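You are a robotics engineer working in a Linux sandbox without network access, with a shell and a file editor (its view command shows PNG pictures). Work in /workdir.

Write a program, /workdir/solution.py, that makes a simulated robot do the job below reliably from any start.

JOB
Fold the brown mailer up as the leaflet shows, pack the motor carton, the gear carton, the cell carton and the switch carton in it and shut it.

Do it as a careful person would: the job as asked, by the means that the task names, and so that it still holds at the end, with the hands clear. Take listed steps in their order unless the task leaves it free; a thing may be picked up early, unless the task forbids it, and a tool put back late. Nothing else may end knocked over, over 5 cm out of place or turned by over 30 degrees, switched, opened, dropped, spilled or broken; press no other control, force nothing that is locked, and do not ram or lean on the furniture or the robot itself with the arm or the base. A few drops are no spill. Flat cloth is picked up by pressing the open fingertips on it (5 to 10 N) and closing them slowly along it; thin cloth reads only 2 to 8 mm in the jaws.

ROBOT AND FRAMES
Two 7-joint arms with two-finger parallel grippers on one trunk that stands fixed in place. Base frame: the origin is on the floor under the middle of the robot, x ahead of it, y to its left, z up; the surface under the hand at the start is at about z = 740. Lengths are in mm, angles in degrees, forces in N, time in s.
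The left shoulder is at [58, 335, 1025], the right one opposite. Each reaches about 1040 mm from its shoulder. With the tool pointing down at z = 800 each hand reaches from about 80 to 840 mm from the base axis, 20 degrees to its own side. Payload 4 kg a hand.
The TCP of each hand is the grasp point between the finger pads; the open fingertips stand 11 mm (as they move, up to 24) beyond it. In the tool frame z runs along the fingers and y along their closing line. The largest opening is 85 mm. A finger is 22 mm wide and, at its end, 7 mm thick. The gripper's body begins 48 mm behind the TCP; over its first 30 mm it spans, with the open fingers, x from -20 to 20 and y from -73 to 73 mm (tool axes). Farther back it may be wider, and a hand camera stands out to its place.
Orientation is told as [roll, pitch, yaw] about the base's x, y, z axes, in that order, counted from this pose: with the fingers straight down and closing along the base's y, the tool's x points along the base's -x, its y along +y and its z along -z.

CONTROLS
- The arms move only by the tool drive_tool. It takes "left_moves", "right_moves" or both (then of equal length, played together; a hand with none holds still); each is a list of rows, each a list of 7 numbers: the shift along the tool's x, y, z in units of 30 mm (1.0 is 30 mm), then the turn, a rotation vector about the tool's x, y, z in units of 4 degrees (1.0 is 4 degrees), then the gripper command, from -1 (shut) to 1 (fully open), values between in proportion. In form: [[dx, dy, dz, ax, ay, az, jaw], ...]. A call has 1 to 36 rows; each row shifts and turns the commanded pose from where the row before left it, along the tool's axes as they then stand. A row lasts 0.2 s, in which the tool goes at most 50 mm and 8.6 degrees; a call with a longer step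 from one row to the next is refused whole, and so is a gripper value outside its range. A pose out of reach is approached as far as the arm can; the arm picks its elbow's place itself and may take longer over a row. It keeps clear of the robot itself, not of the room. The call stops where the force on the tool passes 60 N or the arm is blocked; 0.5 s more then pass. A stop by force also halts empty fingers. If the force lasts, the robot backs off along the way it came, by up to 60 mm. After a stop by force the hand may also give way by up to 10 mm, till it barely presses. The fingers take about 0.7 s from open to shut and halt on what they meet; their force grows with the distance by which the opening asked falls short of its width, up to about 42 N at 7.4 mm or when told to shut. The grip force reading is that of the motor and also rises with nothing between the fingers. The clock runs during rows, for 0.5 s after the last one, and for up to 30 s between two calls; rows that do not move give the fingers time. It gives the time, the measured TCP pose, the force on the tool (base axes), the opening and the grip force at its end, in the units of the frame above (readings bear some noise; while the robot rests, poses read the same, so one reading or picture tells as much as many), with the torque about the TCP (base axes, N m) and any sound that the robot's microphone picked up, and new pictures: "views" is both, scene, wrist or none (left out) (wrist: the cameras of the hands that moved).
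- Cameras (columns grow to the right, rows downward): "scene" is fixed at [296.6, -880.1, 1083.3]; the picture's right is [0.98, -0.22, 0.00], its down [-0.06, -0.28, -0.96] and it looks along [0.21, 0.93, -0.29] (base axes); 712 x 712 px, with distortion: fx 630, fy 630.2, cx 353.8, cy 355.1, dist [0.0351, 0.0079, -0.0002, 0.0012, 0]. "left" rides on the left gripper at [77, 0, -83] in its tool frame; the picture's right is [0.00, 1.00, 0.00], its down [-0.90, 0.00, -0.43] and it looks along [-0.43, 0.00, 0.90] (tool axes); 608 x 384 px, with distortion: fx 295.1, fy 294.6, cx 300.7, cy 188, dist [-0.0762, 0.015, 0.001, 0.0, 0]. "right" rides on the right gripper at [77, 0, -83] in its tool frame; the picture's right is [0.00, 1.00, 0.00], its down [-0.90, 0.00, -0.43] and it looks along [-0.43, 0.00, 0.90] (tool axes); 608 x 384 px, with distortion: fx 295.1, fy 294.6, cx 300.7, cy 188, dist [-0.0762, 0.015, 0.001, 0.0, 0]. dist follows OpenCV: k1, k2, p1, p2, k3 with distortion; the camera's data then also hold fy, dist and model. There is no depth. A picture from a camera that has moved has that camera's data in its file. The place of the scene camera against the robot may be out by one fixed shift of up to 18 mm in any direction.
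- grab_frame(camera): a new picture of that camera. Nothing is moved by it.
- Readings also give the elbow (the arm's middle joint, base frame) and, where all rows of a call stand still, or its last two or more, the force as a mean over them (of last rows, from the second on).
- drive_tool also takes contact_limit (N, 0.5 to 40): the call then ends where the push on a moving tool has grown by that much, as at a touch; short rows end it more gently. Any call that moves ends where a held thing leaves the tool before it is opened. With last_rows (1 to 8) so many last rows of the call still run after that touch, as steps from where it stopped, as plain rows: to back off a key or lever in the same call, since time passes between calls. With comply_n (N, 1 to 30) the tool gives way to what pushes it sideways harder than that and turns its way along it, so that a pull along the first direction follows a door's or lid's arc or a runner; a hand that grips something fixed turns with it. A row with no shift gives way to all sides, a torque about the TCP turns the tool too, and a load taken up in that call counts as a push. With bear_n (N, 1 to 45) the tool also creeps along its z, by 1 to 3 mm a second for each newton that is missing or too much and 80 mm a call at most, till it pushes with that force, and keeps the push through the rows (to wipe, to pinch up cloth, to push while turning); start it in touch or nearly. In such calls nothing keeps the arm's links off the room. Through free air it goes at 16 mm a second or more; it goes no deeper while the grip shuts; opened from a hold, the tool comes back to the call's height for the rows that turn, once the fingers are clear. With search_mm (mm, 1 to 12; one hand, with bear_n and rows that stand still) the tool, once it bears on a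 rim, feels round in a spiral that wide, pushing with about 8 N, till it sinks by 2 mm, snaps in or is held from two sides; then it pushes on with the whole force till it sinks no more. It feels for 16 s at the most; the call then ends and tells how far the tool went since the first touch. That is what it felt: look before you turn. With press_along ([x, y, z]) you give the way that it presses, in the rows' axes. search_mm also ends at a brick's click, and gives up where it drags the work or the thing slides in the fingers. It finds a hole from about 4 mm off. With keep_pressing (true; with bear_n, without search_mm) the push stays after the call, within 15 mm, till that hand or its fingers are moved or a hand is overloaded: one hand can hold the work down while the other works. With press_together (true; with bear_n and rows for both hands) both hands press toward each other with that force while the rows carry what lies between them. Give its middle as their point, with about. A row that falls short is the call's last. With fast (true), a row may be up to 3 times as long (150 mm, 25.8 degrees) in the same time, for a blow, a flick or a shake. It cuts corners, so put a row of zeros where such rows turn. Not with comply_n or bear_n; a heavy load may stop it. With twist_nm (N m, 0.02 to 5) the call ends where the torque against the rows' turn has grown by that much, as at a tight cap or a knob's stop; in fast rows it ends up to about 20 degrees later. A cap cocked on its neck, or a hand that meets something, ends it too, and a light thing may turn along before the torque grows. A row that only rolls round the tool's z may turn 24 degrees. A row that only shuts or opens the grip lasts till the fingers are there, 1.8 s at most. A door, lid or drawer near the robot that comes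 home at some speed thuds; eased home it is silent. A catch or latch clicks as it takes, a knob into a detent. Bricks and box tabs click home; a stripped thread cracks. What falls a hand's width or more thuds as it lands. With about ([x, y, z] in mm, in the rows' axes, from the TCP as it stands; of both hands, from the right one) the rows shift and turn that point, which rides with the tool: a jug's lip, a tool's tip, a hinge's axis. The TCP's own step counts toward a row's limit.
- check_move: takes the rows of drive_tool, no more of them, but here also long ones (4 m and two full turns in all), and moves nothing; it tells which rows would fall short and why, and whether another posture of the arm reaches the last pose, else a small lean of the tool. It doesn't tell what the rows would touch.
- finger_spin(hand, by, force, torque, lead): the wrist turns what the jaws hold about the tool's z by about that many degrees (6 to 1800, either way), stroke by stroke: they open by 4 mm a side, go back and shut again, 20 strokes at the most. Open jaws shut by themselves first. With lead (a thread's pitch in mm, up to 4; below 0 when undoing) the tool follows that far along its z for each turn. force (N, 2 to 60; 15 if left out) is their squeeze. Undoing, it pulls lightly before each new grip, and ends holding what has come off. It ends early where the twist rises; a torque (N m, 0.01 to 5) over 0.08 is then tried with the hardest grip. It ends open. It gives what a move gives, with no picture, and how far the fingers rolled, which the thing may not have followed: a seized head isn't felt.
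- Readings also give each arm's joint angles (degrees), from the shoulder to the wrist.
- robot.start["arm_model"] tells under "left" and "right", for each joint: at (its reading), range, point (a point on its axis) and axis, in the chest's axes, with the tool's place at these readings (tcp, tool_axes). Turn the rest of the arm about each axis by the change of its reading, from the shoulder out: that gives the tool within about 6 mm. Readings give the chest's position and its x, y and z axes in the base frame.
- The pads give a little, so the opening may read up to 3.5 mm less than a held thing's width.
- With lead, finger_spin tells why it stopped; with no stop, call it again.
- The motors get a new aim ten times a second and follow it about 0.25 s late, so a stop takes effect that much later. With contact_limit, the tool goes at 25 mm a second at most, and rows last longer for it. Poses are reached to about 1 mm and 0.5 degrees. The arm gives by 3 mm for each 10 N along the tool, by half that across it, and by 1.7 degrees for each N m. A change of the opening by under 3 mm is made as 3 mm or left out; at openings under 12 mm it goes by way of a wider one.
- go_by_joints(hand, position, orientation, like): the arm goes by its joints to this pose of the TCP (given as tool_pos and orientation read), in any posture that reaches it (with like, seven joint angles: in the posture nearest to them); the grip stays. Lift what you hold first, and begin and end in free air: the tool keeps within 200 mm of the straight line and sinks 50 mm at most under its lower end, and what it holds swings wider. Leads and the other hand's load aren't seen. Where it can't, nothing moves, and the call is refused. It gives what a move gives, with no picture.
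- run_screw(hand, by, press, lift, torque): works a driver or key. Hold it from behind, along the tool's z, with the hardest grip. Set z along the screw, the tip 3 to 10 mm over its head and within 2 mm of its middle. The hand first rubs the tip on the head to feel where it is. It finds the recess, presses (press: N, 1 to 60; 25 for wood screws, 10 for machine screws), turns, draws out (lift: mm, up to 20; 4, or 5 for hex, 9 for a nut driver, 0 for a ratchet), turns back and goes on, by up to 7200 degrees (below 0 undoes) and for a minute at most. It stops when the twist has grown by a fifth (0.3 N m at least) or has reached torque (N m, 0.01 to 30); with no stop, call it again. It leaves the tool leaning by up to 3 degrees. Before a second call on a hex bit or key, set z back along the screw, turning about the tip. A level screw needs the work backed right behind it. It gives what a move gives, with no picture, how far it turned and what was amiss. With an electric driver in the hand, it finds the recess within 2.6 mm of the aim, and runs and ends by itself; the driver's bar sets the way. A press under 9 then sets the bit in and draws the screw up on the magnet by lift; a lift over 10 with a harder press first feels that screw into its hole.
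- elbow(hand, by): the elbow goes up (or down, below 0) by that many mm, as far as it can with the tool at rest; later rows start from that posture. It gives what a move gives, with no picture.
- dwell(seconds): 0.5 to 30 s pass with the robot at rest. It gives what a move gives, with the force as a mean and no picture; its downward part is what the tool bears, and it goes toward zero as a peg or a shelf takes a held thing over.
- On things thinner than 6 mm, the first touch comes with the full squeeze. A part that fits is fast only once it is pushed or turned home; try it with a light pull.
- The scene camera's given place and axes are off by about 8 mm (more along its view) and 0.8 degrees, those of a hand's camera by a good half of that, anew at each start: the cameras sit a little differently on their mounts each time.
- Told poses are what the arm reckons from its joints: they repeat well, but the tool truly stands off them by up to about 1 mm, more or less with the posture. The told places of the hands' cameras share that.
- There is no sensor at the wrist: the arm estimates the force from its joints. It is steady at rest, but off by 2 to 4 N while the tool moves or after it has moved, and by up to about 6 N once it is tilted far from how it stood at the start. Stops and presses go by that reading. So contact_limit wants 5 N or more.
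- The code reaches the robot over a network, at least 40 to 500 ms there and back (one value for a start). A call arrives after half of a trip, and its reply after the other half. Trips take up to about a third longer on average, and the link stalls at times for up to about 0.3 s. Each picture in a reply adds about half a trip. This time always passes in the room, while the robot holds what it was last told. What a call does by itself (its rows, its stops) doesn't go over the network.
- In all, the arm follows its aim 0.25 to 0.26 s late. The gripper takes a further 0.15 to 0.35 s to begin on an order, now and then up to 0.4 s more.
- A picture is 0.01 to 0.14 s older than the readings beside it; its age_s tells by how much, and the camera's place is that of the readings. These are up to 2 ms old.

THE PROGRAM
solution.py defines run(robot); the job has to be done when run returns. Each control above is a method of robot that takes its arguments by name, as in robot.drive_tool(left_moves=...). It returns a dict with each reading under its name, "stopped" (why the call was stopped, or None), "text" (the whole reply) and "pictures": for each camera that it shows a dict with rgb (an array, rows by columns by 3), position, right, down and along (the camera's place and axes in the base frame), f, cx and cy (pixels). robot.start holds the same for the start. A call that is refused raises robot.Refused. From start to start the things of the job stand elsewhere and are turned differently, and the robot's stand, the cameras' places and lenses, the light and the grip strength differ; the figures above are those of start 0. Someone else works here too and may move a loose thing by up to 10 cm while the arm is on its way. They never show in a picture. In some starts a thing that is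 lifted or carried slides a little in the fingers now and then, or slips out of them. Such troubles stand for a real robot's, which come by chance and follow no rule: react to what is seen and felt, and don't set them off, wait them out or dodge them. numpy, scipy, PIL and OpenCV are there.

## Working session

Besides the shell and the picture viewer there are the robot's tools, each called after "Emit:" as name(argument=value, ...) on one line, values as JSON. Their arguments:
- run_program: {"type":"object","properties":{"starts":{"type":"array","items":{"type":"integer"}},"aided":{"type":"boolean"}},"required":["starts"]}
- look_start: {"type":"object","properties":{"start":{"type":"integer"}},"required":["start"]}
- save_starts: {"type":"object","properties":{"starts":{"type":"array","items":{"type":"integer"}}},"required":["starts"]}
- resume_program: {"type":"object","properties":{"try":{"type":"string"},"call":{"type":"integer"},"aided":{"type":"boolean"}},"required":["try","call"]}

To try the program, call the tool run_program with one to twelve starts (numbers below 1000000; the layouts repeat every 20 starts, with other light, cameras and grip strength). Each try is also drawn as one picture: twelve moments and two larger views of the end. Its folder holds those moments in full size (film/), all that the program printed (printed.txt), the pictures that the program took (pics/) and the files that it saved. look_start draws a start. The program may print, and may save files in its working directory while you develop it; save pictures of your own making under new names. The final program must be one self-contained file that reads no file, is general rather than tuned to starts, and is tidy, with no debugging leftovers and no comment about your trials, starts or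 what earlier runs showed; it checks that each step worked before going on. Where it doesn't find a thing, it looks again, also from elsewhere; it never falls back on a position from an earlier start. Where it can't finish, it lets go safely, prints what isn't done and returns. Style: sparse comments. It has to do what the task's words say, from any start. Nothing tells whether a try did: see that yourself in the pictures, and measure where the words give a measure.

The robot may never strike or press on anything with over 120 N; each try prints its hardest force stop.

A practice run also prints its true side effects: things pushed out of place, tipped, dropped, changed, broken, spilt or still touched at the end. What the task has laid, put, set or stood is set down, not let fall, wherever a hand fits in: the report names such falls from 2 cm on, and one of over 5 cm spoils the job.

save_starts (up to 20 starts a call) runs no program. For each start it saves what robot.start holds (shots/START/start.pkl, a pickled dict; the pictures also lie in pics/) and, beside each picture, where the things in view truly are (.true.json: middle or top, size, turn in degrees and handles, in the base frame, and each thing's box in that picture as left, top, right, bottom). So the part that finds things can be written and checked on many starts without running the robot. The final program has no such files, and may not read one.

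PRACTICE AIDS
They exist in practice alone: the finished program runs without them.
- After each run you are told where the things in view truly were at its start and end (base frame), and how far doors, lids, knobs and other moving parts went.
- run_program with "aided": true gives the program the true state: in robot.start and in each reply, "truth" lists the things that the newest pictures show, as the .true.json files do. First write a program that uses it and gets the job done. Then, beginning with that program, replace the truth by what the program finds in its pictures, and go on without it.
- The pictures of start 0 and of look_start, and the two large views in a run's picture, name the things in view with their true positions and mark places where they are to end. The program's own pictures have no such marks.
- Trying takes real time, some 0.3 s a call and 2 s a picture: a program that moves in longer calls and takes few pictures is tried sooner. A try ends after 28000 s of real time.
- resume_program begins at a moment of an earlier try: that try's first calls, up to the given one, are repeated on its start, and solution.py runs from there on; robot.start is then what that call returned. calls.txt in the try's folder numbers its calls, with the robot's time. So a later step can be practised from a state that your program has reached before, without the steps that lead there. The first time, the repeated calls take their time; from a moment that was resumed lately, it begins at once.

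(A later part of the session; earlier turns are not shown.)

```bash
cd /workdir && ls && cat core.py && cat mk.sh pr.sh
```

```text
chk.py
core.py
dev.py
lib.py
lib2.py
m1.py
m2.py
m3.py
m4.py
m5.py
mk.sh
mock.py
mont.py
old
pics
pr.sh
runs
shots
solution.py
st.py
start0
vis.py
w
import re

import cv2
import numpy as np
from scipy.optimize import least_squares
from scipy.spatial.transform import Rotation as Rot

HAND = {1: 'right', -1: 'left'}
DOWN = np.diag([-1.0, 1.0, -1.0])
WAIT = [(None, None, None)]
TABLE = 740


class Failed(Exception):
    pass


def A(*v):
    return np.array(v, float)


def rx(a):
    return Rot.from_euler('x', a, degrees=True).as_matrix()


def ry(a):
    return Rot.from_euler('y', a, degrees=True).as_matrix()


def rz(a):
    return Rot.from_euler('z', a, degrees=True).as_matrix()


def cs(a):
    return np.cos(np.radians(a)), np.sin(np.radians(a))


def axes(z, x):
    z = A(*z) / np.linalg.norm(z)
    x = A(*x) - z * (A(*x) @ z)
    x /= np.linalg.norm(x)
    return np.c_[x, np.cross(z, x), z]


def tip_length(w):
    return np.sqrt(57.5 ** 2 - (w / 2 - 5.7) ** 2) - 33


def tip(p, R, w=0, side=None):
    """Pose that puts the middle of the fingertips, or the pad's end on the given side, at p."""
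    q = A(*p) - tip_length(w) * R[:, 2]
    if side is not None:
        q -= R[:, 1] * np.sign(R[:, 1] @ A(*side)) * w / 2
    return q, R, w


def shifted(pose, *d, w=None):
    return pose[0] + A(*d), pose[1], pose[2] if w is None else w


def backed(pose, d, w=None):
    return shifted(pose, *(-d * pose[1][:, 2]), w=w)


def turned(pose, R, about):
    return A(*about) + R @ (pose[0] - A(*about)), R @ pose[1], pose[2]


class Frame:
    """A frame on the table. Called with poses in it, it gives them in the base frame."""

    def __init__(self, x, y, yaw, z=TABLE):
        self.o, self.yaw, self.M = A(x, y, z), yaw, rz(yaw)

    def __call__(self, *way):
        return [(self.o + self.M @ p, self.M @ R, w) for p, R, w in way]

    def place(self, p):
        return self.o + np.asarray(p) @ self.M.T

    def local(self, p):
        return (np.asarray(p) - self.o) @ self.M


class Bot:
    """Drives the hands (1 right, -1 left) through poses (place, axes, opening)."""

    def __init__(self, robot):
        self.robot, self.last, self.pose = robot, robot.start, {}
        for h in HAND:
            self.pose[h] = None, None, 0 if self.width(h) < 13 else min(self.width(h), 85)
        self.sync(HAND)

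    def read(self, h, name):
        return np.array(self.last[f'{HAND[h]}_{name}'], float)

    def width(self, h):
        return float(self.read(h, 'grip_width'))

    def lag(self, h):
        return np.linalg.norm(self.read(h, 'tool_pos') - self.pose[h][0])

    def sync(self, hands):
        for h in hands:
            R = Rot.from_euler('xyz', self.read(h, 'orientation'), degrees=True).as_matrix() @ DOWN
            self.pose[h] = self.read(h, 'tool_pos'), R, self.pose[h][2]

    def steps(self, ways, v, turn):
        now, out = {h: self.pose[h] for h in ways}, []
        for k in range(max(map(len, ways.values()))):
            to = {h: tuple(b if a is None else a for a, b in zip(way[min(k, len(way) - 1)], now[h]))
                  for h, way in ways.items()}
            rv = {h: Rot.from_matrix(now[h][1].T @ to[h][1]).as_rotvec() for h in ways}
            n = int(np.ceil(max(max(np.linalg.norm(to[h][0] - now[h][0]) / v,
                                    np.degrees(np.linalg.norm(rv[h])) / turn, 1e-3) for h in ways)))
            for t in np.arange(1, n + 1) / n:
                out.append({h: (now[h][0] + t * (to[h][0] - now[h][0]),
                                now[h][1] @ Rot.from_rotvec(t * rv[h]).as_matrix(),
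                                now[h][2] + t * (to[h][2] - now[h][2])) for h in ways})
            now = to
        return out

    def send(self, steps, **options):
        rows = {HAND[h] + '_moves': [] for h in steps[0]}
        for step in steps:
            for h, (p, R, w) in step.items():
                q, Q, _ = self.pose[h]
                turn = Rot.from_matrix(Q.T @ R).as_rotvec(degrees=True)
                rows[HAND[h] + '_moves'].append(np.r_[Q.T @ (p - q) / 30, turn / 4, np.clip(w / 42.5 - 1, -1, 1)].tolist())
                self.pose[h] = p, R, w
        self.last = self.robot.drive_tool(**rows, **options)
        return self.last['stopped']

    def go(self, h, way=None, v=45, turn=8.5, **options):
        """Follows one hand's way, or a dict of ways. False if a force or a touch ended it."""
        ways = h if way is None else {h: way}
        todo, stops = self.steps(ways, v, turn), 0
        while todo:
            why = self.send(todo[:36], **options)
            if not why:
                if 'bear_n' not in options and any(self.lag(h) > 30 for h in ways):
                    self.sync(ways)
                    return False
                todo = todo[36:]
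                continue
            self.sync(HAND)
            row, stops = re.search(r'row (\d+)', why), stops + 1
            if stops > 4 or not row or not re.search('left the tool|blocked', why):
                return False
            todo = todo[min(int(row.group(1)), len(todo)) - 1:]
            todo = self.steps({h: [step[h] for step in todo] for h in ways}, v * 1.05, 8.55)
        if 'bear_n' in options:
            self.sync(ways)
        return True

    def posture(self, h, p, R, inward):
        """Joint angles for a pose, with the upper arm turned in by so much and the wrist unflipped."""
        model, chest = self.robot.start['arm_model'][HAND[h]], A(*self.robot.start['chest position'])

        def tool(q):
            Q, t = np.eye(3), chest
            for point, axis, angle in zip(model['point'], model['axis'], np.radians(q - model['at'])):
                J = Rot.from_rotvec(A(*axis) * angle).as_matrix()
                t, Q = t + Q @ (point - J @ point), Q @ J
            return Q @ model['tcp'] + t, Q @ np.transpose(model['tool_axes'])

        def miss(rest, p, R):
            t, Q = tool(np.r_[inward, rest])
            return np.r_[t - p, 200 * Rot.from_matrix(R.T @ Q).as_rotvec()]

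        q = A(inward, 35, -15, 90, 10, 60, 70)
        p0, R0 = tool(q)
        turn = Rot.from_matrix(R0.T @ R).as_rotvec()
        for t in (0.25, 0.5, 0.75, 1):
            aim = p0 + t * (p - p0), R0 @ Rot.from_rotvec(t * turn).as_matrix()
            q[1:] = least_squares(miss, q[1:], args=aim, max_nfev=8).x
        return (q + 180) % 360 - 180

    def swing(self, h, pose, inward=0):
        """Goes to a pose in free air by the joints, so that the elbow stays up and off the room's walls."""
        p, R, w = pose
        angles = Rot.from_matrix(R @ DOWN.T).as_euler('xyz', degrees=True)
        self.last = self.robot.go_by_joints(hand=HAND[h], position=p.tolist(), orientation=angles.tolist(),
                                            like=self.posture(h, p, R, inward).tolist())
        self.sync([h])

    def elbow_up(self, h):
        self.last = self.robot.elbow(hand=HAND[h], by=200)

    def by(self, h, *d, w=None):
        return [shifted(self.pose[h], *d, w=w)]

    def wait(self, seconds):
        self.last = self.robot.dwell(seconds=seconds)
#!/bin/sh
cd /workdir && cat core.py dev.py $( [ -f vis.py ] && echo vis.py ) st.py "$@" > solution.py
#!/bin/bash
# pr.sh RUN : compact print of a run's log
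cat runs/$1_*/printed.txt | sed -e 's/ q \[.*\] el/ el/' -e 's/\.0\b//g' -e 's/  */ /g' | cut -c1-${2:-150}
```

```bash
cd /workdir && cat st.py
```

```text
GRIP_U = 58
HINGE = A(0, 56.5, 1.4)


def ray(a):
    return A(0, -cs(a)[0], cs(a)[1])


def wall_tool(h, phi, lean=0):
    """Fingers along a front wall that stands at phi, camera to the middle."""
    return rx(90 - phi) @ ry(h * lean) @ axes((0, 0, -1), (-h, 0, 0))


def side_tool(h, tilt, ahead=0):
    """Camera to the front, wrist leaning to the hand's own side and swung to the front."""
    return rz(-h * ahead) @ ry(h * tilt) @ axes((0, 0, -1), (0, -1, 0))


def on_front(h, phi, w=0, lean=0):
    return tip(A(h * GRIP_U, -56.5, 1.4) + 26 * ray(phi), wall_tool(h, phi, lean), w)


def on_arc(h, a, phi, sink=0, w=0):
    """Holding the front wall while the floor stands at a about the back crease."""
    return shifted(on_front(h, phi, w), *(A(0, 113, 0) + (113 - sink) * ray(a)))


def presser(g, back):
    return tip((30 * g, 98, 9), ry(20 * g) @ rx(-back) @ axes((0, 0, -1), (0, 1, 0)))


def parked(h, w=0):
    return A(470, -330 * h, 1020), rz(-90 * h) @ DOWN, w


def press(b, F, g, P, *drag, force=25):
    b.go(g, F(shifted(P, 0, 0, 40), P))
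    b.go(g, WAIT * 2 + F(*[shifted(P, u, v, 0) for u, v in drag]) + WAIT, bear_n=force, press_along=(-P[1][2]).tolist(), keep_pressing=True)


def lift_front(b, F, h):
    R, B = wall_tool(h, 85), presser(-h, 4)
    edge = lambda a, r, z=0: tip(HINGE + A(h * 32, 0, z) + r * ray(a), R, 60, (0, -1, 0))
    b.go({h: F(edge(0, 178, 130), edge(0, 178, 30)), -h: F(shifted(B, -60 * h, 0, 150), shifted(B, 0, 0, 40))})
    press(b, F, -h, B, (0, -6))
    b.go(h, F(edge(0, 178, 5), edge(0, 178, -3.2)) + WAIT + F(edge(0, 163, -3.2)) + WAIT, v=9)
    b.go(h, F(*[edge(a, 163 + a / 40, -1) for a in (2, 6, 12, 20, 30, 40, 50, 60, 70, 78)]), v=31); show(b, h, 'lifted')
    P = on_arc(h, 32, 68, w=85)
    b.go(h, F(edge(76, 190), backed(P, 60)))
    b.go(h, F(P) + F(on_arc(h, 32, 68)) + WAIT, v=20); show(b, h, 'pinch')


def between(F, G, pivot, n=7):
    for t in np.linspace(0, 1, n):
        yaw = F.yaw + t * (G.yaw - F.yaw)
        o = (1 - t) * F.point(*pivot) + t * G.point(*pivot) - rz(yaw) @ pivot
        yield Frame(o[0], o[1], yaw)


def carry(b, F, G, h):
    b.go(-h, b.by(-h, 0, 0, 30) + b.by(-h, 0, 0, 100) + [parked(-h)])
    P = on_arc(h, 32, 68)
    b.go(h, [E(shifted(P, 0, 0, 40))[0] for E in between(F, G, (0, 110, 0))] + G(P), v=30, turn=6)


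def back_crease(b, F, G, h):
    B = presser(-h, 15)
    b.go(-h, F(shifted(B, -60 * h, 0, 150)))
    press(b, F, -h, B)
    arc = lambda *rows: [on_arc(h, *row) for row in rows]
    b.go(h, F(*arc((48, 72), (60, 76), (70, 80, 1), (78, 87, 2), (86, 95, 3))))
    b.go(-h, F(shifted(B, 0, 10, 20), shifted(B, -110 * h, 10, 170)))
    b.go(h, F(*arc((95, 98, 3), (105, 102, 3), (115, 107, 3), (125, 112, 2), (135, 117, 1), (146, 122))))
    b.swing(-h, parked(-h))
    b.wait(2); show(b, h, 'top'); snap(b, 'scene', 'a6')
    b.go(h, F(*arc((130, 112), (115, 100, -2), (100, 90, -6), (82, 82, -14)))
         + [E(on_arc(h, 82, 82, -14))[0] for E in between(F, G, (0, 110, 0), 3)]
         + G(*arc((70, 80, -4), (55, 78), (40, 78), (25, 80), (12, 84), (0, 90), (0, 108))))
    b.wait(4)
    b.go(h, G(on_front(h, 90))); show(b, h); snap(b, 'scene', 'a7')


def ear_path(h, e, top=145):
    out = []
    for t in np.linspace(0, top, 9):
        c, s = cs(t)
        n, R = A(h * s, e * c, 0), side_tool(h, 45, 8 + 17 * t / top if e > 0 else 0)
        reach = max(-n @ (R @ A(x, y, z)) for x in (-11, 11) for y, z in ((-7, 0), (7, 0), (-13, -6), (13, -6)))
        out.append(tip(A(85 * h, 56.5 * e, 24) + 36 * A(h * c, -e * s, 0) + (1.4 + reach) * n, R))
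    return out


def ears(b, F, h):
    P, Q = ear_path(h, 1), ear_path(h, -1)
    b.swing(h, F(shifted(P[0], 70 * h, 10, 130))[0], 6); show(b, h, 'swung')
    b.go(h, F(shifted(P[0], 55 * h, 16, 20), shifted(P[0], 35 * h, 16, 0), shifted(P[0], 0, 14, 0)))
    b.go(h, F(*P) + WAIT * 3, v=15); snap(b, 'scene', 'e%d_1' % h)
    b.go(h, F(shifted(P[-1], 25 * h, -5, 10), shifted(P[-1], 75 * h, -25, 45), shifted(Q[0], 35 * h, -14, 45), shifted(Q[0], 0, -12, 0)))
    b.go(h, F(*Q) + WAIT * 3, v=15); snap(b, 'scene', 'e%d_2' % h)
    b.go(h, F(shifted(Q[-1], 25 * h, 5, 10), shifted(Q[-1], 75 * h, 5, 50), shifted(Q[-1], 130 * h, 20, 105))); snap(b, 'scene', 'e%d_3' % h)


def hand_over(b, F, h):
    """Hand h lets the front wall go, the other takes it."""
    P = on_front(h, 76, 50)
    b.go(h, F(on_front(h, 76), P) + WAIT * 2 + F(backed(P, 50), shifted(backed(P, 70), 170 * h, 40, 60))); snap(b, 'scene', 'h1')
    P = on_front(-h, 76, 60, 10)
    b.swing(-h, F(shifted(backed(P, 70), -30 * h, 10, 50))[0], -5)
    b.go(-h, F(backed(P, 55)))
    b.go(-h, F(P, on_front(-h, 76, 0, 10)) + WAIT * 2 + F(on_front(-h, 93, 0, 10)), v=20); show(b, -h); snap(b, 'scene', 'h2')


def under_side(h, *rows):
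    return [tip((h * u, 0, z), side_tool(h, tilt), w, (-h, 0, 0)) for u, z, tilt, w in rows]


def raise_side(b, F, h, lean):
    """The other hand tips the box by its front wall, hand h gets under the side and creases it."""
    hold = on_front(-h, 80, 0, lean)
    tipped = lambda a: turned(hold, ry(-a * h), (-88 * h, 0, 0))
    b.go({-h: F(hold, tipped(17)), h: F(*under_side(h, (230, 130, 45, 0)))})
    b.go(h, F(*under_side(h, (226, 32, 45, 0), (211, 22, 45, 0), (196, 22, 45, 0))))
    b.go({-h: F(tipped(9), shifted(hold, 0, 0, -1)), h: F(*under_side(h, (196, 22, 45, 0), (176, 36, 51, 0)))}, turn=3)
    b.go(h, F(*under_side(h, (152, 57, 55, 0), (130, 70, 56, 0), (106, 74, 58, 0), (81, 72, 59, 0))) + WAIT * 18, v=12); snap(b, 'scene', 'r%d_1' % h)
    b.go(h, F(*under_side(h, (130, 68, 56, 0), (165, 52, 55, 0), (215, 57, 50, 0), (235, 140, 45, 0))))
    b.go(-h, F(on_front(-h, 93, 0, lean))); snap(b, 'scene', 'r%d_2' % h)


def on_side(h, u=85, z=22, w=0):
    return tip((h * u, 10, z), axes((0, *cs(-55)), (0, 1, 0)), w)


def square(b, F, h):
    """Hand h drags the back wall upright by its ear and bears on both ears; the other clamps the far ears' tips."""
    P = tip((92 * h, 21, 66), wall_tool(h, 90, 6), 64)
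    b.swing(h, F(shifted(P, 40 * h, -20, 100))[0], -5)
    b.go(h, F(shifted(P, 0, -8, 40)))
    press(b, F, h, P, (-4 * h, -8), (-7 * h, -17), (-7 * h, -27), (-7 * h, -23), force=14); snap(b, 'scene', 'q1'); show(b, h)
    P = on_front(-h, 93, 50, 10)
    b.go(-h, F(P) + WAIT * 2 + F(shifted(backed(P, 45), 0, -10, 0), shifted(backed(P, 80), -60 * h, -20, 30))); snap(b, 'scene', 'q2')
    P = on_side(-h, 88, w=34)
    b.swing(-h, F(shifted(P, -30 * h, -50, 130))[0], -5)
    b.go(-h, F(shifted(P, 0, -25, 70), P))
    b.go(-h, F(on_side(-h, w=20), on_side(-h)) + WAIT * 3, v=5); snap(b, 'scene', 'q3'); show(b, -h)
    b.go(h, b.by(h, 0, 0, 20) + b.by(h, *(F.M @ A(60 * h, -30, 100)))); snap(b, 'scene', 'q4')


def roll(b, F, h):
    over = [tip((h * 92, 0, 30), side_tool(h, th), w, (h, 0, 0)) for th, w in [(58, 50), (47, 50), (38, 46), (30, 42), (22, 37), (12, 33), (2, 27)]] + [tip((h * 91, 0, 14), side_tool(h, -2), 31, (h, 0, 0))]
    b.swing(h, F(*under_side(h, (225, 150, 45, 0)))[0], 6)
    b.go(h, F(*under_side(h, (225, 60, 50, 0), (205, 42, 51, 0), (176, 40, 51, 0))))
    b.go(h, F(*under_side(h, (152, 57, 55, 0), (130, 72, 56, 22), (110, 80, 58, 42), (88, 82, 59, 50))), v=10); snap(b, 'scene', 's%d_2' % h); show(b, h)
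    b.go(h, F(*over[:2]), v=10, turn=4); snap(b, 'scene', 's%d_3' % h); show(b, h)
    b.go(h, F(*over[2:5]), v=10, turn=4); snap(b, 'scene', 's%d_4' % h); show(b, h)
    b.go(h, F(*over[5:]), v=10, turn=4); snap(b, 'scene', 's%d_5' % h); show(b, h)
    jaws = lambda z, th, w: tip(A(h * 90, 0, z + 36) + 36 * side_tool(h, th)[:, 2], side_tool(h, th), w, (h, 0, 0))
    b.go(h, F(jaws(15, 1, 23), jaws(17, 2, 15)) + WAIT * 2, v=2); snap(b, 'scene', 's%d_6' % h); show(b, h)
    for z, th in ((15, -5), (13, -8), (12, -11), (11, -14)):
        b.go(h, F(jaws(z, th, 15)), turn=0.8); snap(b, 'scene', 's%d_6_%d' % (h, z)); show(b, h)
    P = tip((h * 84.7, 0, 16), side_tool(h, 0), 40)
    b.go(h, F(jaws(12, -10, 30), P) + F(shifted(P, 0, 0, 65))); snap(b, 'scene', 's%d_7' % h)
    P = tip((h * 84.7, 0, 67), side_tool(h, 0))
    b.go(h, F(shifted(P, 0, 0, 15)) + WAIT * 2)
    press(b, F, h, P, force=20); snap(b, 'scene', 's%d_8' % h); show(b, h)
    b.go(h, F(shifted(P, 0, 0, 20), shifted(P, 40 * h, -20, 90))); snap(b, 'scene', 's%d_9' % h)


def swap_hold(b, F, h):
    """Hand h takes the finished side, the other lets the ears go."""
    P = on_side(h, 84.7, 17, 45)
    b.swing(h, F(shifted(P, 30 * h, -50, 120))[0], -5)
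    b.go(h, F(shifted(P, 0, -25, 60), P, on_side(h, 84.7, 17)) + WAIT * 2, v=20); show(b, h)
    P = on_side(-h, 87, w=28)
    b.go(-h, F(P) + WAIT * 2 + F(shifted(P, 0, -25, 70), shifted(P, -30 * h, -50, 130))); snap(b, 'scene', 'w1')


LID, TUCK = A(0, 56.5, 59.6), A(0, 56.5, 169.3)


def on_wing(h, a, w=0):
    return turned(tip((106 * h, 56.5, 128), wall_tool(h, 90, 25), w), rz(-h * a), (77.2 * h, 56.5, 0))


def take_wing(b, F, h):
    P = on_wing(h, 0, 50)
    b.swing(h, F(shifted(backed(P, 100), 0, -10, 0))[0], -5)
    b.go(h, F(backed(P, 60), P, on_wing(h, 0)) + WAIT * 3, v=20); show(b, h, 'wing')


def leave_wing(b, F, h):
    P = on_wing(h, 60, 26)
    b.go(h, F(P) + WAIT * 2 + F(backed(P, 60), shifted(backed(P, 70), 90 * h, 20, 10)), v=25)


def crease_wing(b, F, h):
    b.go(h, F(*[on_wing(h, a) for a in range(15, 121, 15)]) + WAIT * 5, turn=6); snap(b, 'scene', 'g1%d' % h); show(b, h)
    b.go(h, F(*[on_wing(h, a) for a in (100, 80, 60)]))


def hold_front(b, F, h):
    P = on_front(h, 90, 45, 10)
    b.swing(h, F(backed(P, 110))[0], -5)
    b.go(h, F(backed(P, 50), P, on_front(h, 90, 0, 10)) + WAIT * 3, v=20); show(b, h, 'front')


def leave_front(b, F, h):
    P = on_front(h, 90, 30, 10)
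    b.go(h, F(P) + WAIT * 2 + F(backed(P, 50), shifted(backed(P, 70), 90 * h, -10, 50)))


def crease_tuck(b, F):
    P = tip((48, 56.5, 194), wall_tool(1, 90, 86) @ rz(180))
    bent = lambda a, w=0: turned(shifted(P, 0, 0, 0, w=w), rx(a), TUCK)
    b.swing(1, F(shifted(backed(P, 90), 0, 0, 20))[0], -5)
    b.go(1, F(backed(P, 55, 50), backed(P, 0, 50), P) + WAIT * 3, v=20); show(b, 1, 'tuck')
    b.go(1, F(*[bent(a) for a in range(15, 91, 15)]) + WAIT * 5, turn=6); snap(b, 'scene', 't1'); show(b, 1)
    b.go(1, F(bent(65), bent(42), bent(40, 30)) + WAIT * 2 + F(backed(bent(40, 30), 60), shifted(backed(bent(40, 30), 100), 0, 20, 30)), turn=6); snap(b, 'scene', 't2')


def astride(h, lid, out, r, off=0):
    """Open jaws over the edge between the lid and a wing: the inner fingertip bears on the lid, r from its crease."""
    lead = min(45, 82 - lid)
    R = rx(lid + lead - 90) @ side_tool(h, 42) @ rz(180)
    return tip(LID + r * slope(lid) + (1.4 + 11 * cs(lead)[1] + off) * slope(lid - 90) + A(h * (52.6 + out), 0, 0), R, 35, (-h, 0, 0))


def wings_in(b, F):
    both = lambda *rows: {h: F(*[astride(h, *row) for row in rows]) for h in HAND}
    for h in HAND:
        b.swing(h, F(shifted(astride(h, 15, 70, 100, 50), 0, 0, 50))[0], 6)
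    b.go(both((0, 50, 100, 12), (0, 16, 100, 4))); snap(b, 'scene', 'v0')
    b.go(both((0, 8, 99, 2), (0, -6, 98, 1), (0, -6, 95)), v=4); snap(b, 'scene', 'v1'); show(b, 1); show(b, -1)
    b.go(both(*[(a, -6, 94) for a in (10, 20, 33)]), v=8); snap(b, 'scene', 'v2'); show(b, 1); show(b, -1)
    b.go(both((42, -6, 93), (50, -5, 91)), v=8); snap(b, 'scene', 'v3'); show(b, 1); show(b, -1)
    b.go(both((60, -1, 91), (70, 1, 92)), v=8); b.wait(6); snap(b, 'scene', 'v4'); show(b, 1); show(b, -1)
    b.go(both((66, 3, 94), (55, 6, 94), (45, 10, 94), (45, 70, 94, 50)), v=12); snap(b, 'scene', 'v5')


SIZES = dict(motor=(58, 36, 22), switch=(52, 34, 18), gear=(48, 36, 20), cell=(56, 32, 18))


def pack(b, F, h, name, u, v, push=0):
    m = T[name + ' carton']; lengthwise = name == 'cell'
    length, width, height = SIZES[name]
    w, R = (length, side_tool(h, 0)) if lengthwise else (width, rx(20) @ side_tool(h, 0))
    aim = -90 if lengthwise else -90 - 90 * h
    C = Frame(*m['centre'][:2], aim + (m['yaw'] + (0 if lengthwise else 90) - aim + 90) % 180 - 90, 744)
    grasp = lambda x, y, z, opening: shifted(tip((0, 0 if lengthwise else 2, 7 if lengthwise else 8), R, w), x, y, z, w=opening)
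    b.swing(h, C(grasp(0, 0, 110, 0))[0], 6)
    b.go(h, C(grasp(0, 0, 40, w + 26), grasp(0, 0, 0, w + 26)) + WAIT + C(grasp(0, 0, 0, w - 6)) + WAIT * 3, v=20); show(b, h, name)
    f0 = b.read(h, 'ft_force')
    b.go(h, C(grasp(0, 0, 85, w - 6)) + WAIT * 3); show(b, h, 'up'); snap(b, h, name + '0')
    b.go(h, F(grasp(F.local(C.o)[0], (F.local(C.o)[1] - 10) / 2, 85, w - 6), grasp(220 * h, -10, 85, w - 6), grasp(u, -10, 85, w - 6), grasp(u, v, 75, w - 6)), v=35); snap(b, h, name + '1')
    b.go(h, F(grasp(u, v, 14, w - 6)), v=20)
    b.go(h, F(grasp(u, v, 1.5, w - 6)), v=4); show(b, h, 'down')
    b.go(h, F(grasp(u, v, 2.5, w + 5)) + WAIT * 3 + F(grasp(u, v, 26, w + 5)), v=12)
    if push:
        at = lambda x, z: tip((x - np.sign(push) * (w / 2 + 13), v + 2, z), R)
        b.go(h, F(at(u - np.sign(push) * 5, 42)) + WAIT * 2 + F(at(u - np.sign(push) * 5, 11)), v=15)
        b.go(h, F(at(u + push, 11), at(u + push - np.sign(push) * 3, 14)), v=7)
    b.go(h, b.by(h, 0, 0, 40) + b.by(h, *(F.M @ A(0, -20, 100)))); snap(b, h, name + '2'); b.go(h, F(grasp(260 * h, -20, 150, w))); snap(b, 'scene', name + '3')
    for k in SIZES: print(k, F.local(T[k + ' carton']['centre']), T[k + ' carton']['yaw'], end='; ')
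    print()


def slope(a):
    return A(0, -cs(a)[1], cs(a)[0])


def fork(h, lid, tuck, r, tilt, w):
    """The front fingertip on the tuck flap, r from its crease."""
    return tip(LID + 109.7 * slope(lid) + r * slope(lid + tuck) + 1.4 * slope(lid + tuck - 90), wall_tool(h, 90 - tilt) @ rz(FK), w, (0, -1, 0))
FK = 180


def tuck_in(b, F, h):
    H = tip((0, 65.5, 42), rx(-20) @ wall_tool(-h, 90, 25) @ rz(180))
    b.swing(-h, F(shifted(H, -40 * h, 30, 110))[0], 6)
    b.go(-h, F(shifted(H, 0, 22, 40), shifted(H, 0, 15, 0), H), v=25)
    P = fork(h, 50, 25, 34, 5, 45)
    b.swing(h, F(shifted(P, 0, 0, 80))[0], -5); snap(b, 'scene', 'k0')
    b.go(h, F(shifted(P, 0, 0, 30)))
    for k, rows in enumerate([[(52, 30, 34, 5, 45), (54, 45, 33, 5, 45), (54, 60, 33, 6, 45)], [(54, 80, 32, 8, 45), (54, 100, 31, 10, 45), (54, 116, 30, 12, 45)],
                 [(59, 116, 28, 12, 45), (64, 116, 26, 12, 45)], [(68, 112, 23, 12, 45), (73, 105, 19, 12, 45)]]):
        b.go(h, F(*[fork(h, *row) for row in rows]), v=6); snap(b, 'scene', 'k%d' % (k + 1)); show(b, h)
    b.go(h, b.by(h, *(F.M @ A(0, -10, 10))) + b.by(h, 0, 0, 60)); snap(b, 'scene', 'k5')
    P = tip((0, -35, 92), wall_tool(h, 90) @ rz(FK))
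    b.go(h, F(shifted(P, 0, 0, 40), P) + WAIT * 2)
    press(b, F, h, P, force=15); b.wait(5); snap(b, 'scene', 'k6'); show(b, h)
    b.go(h, b.by(h, 0, 0, 60)); b.go(-h, F(shifted(H, 0, 15, 0), shifted(H, -40 * h, 30, 110))); snap(b, 'scene', 'k7'); b.wait(10); snap(b, 'scene', 'k8')
```

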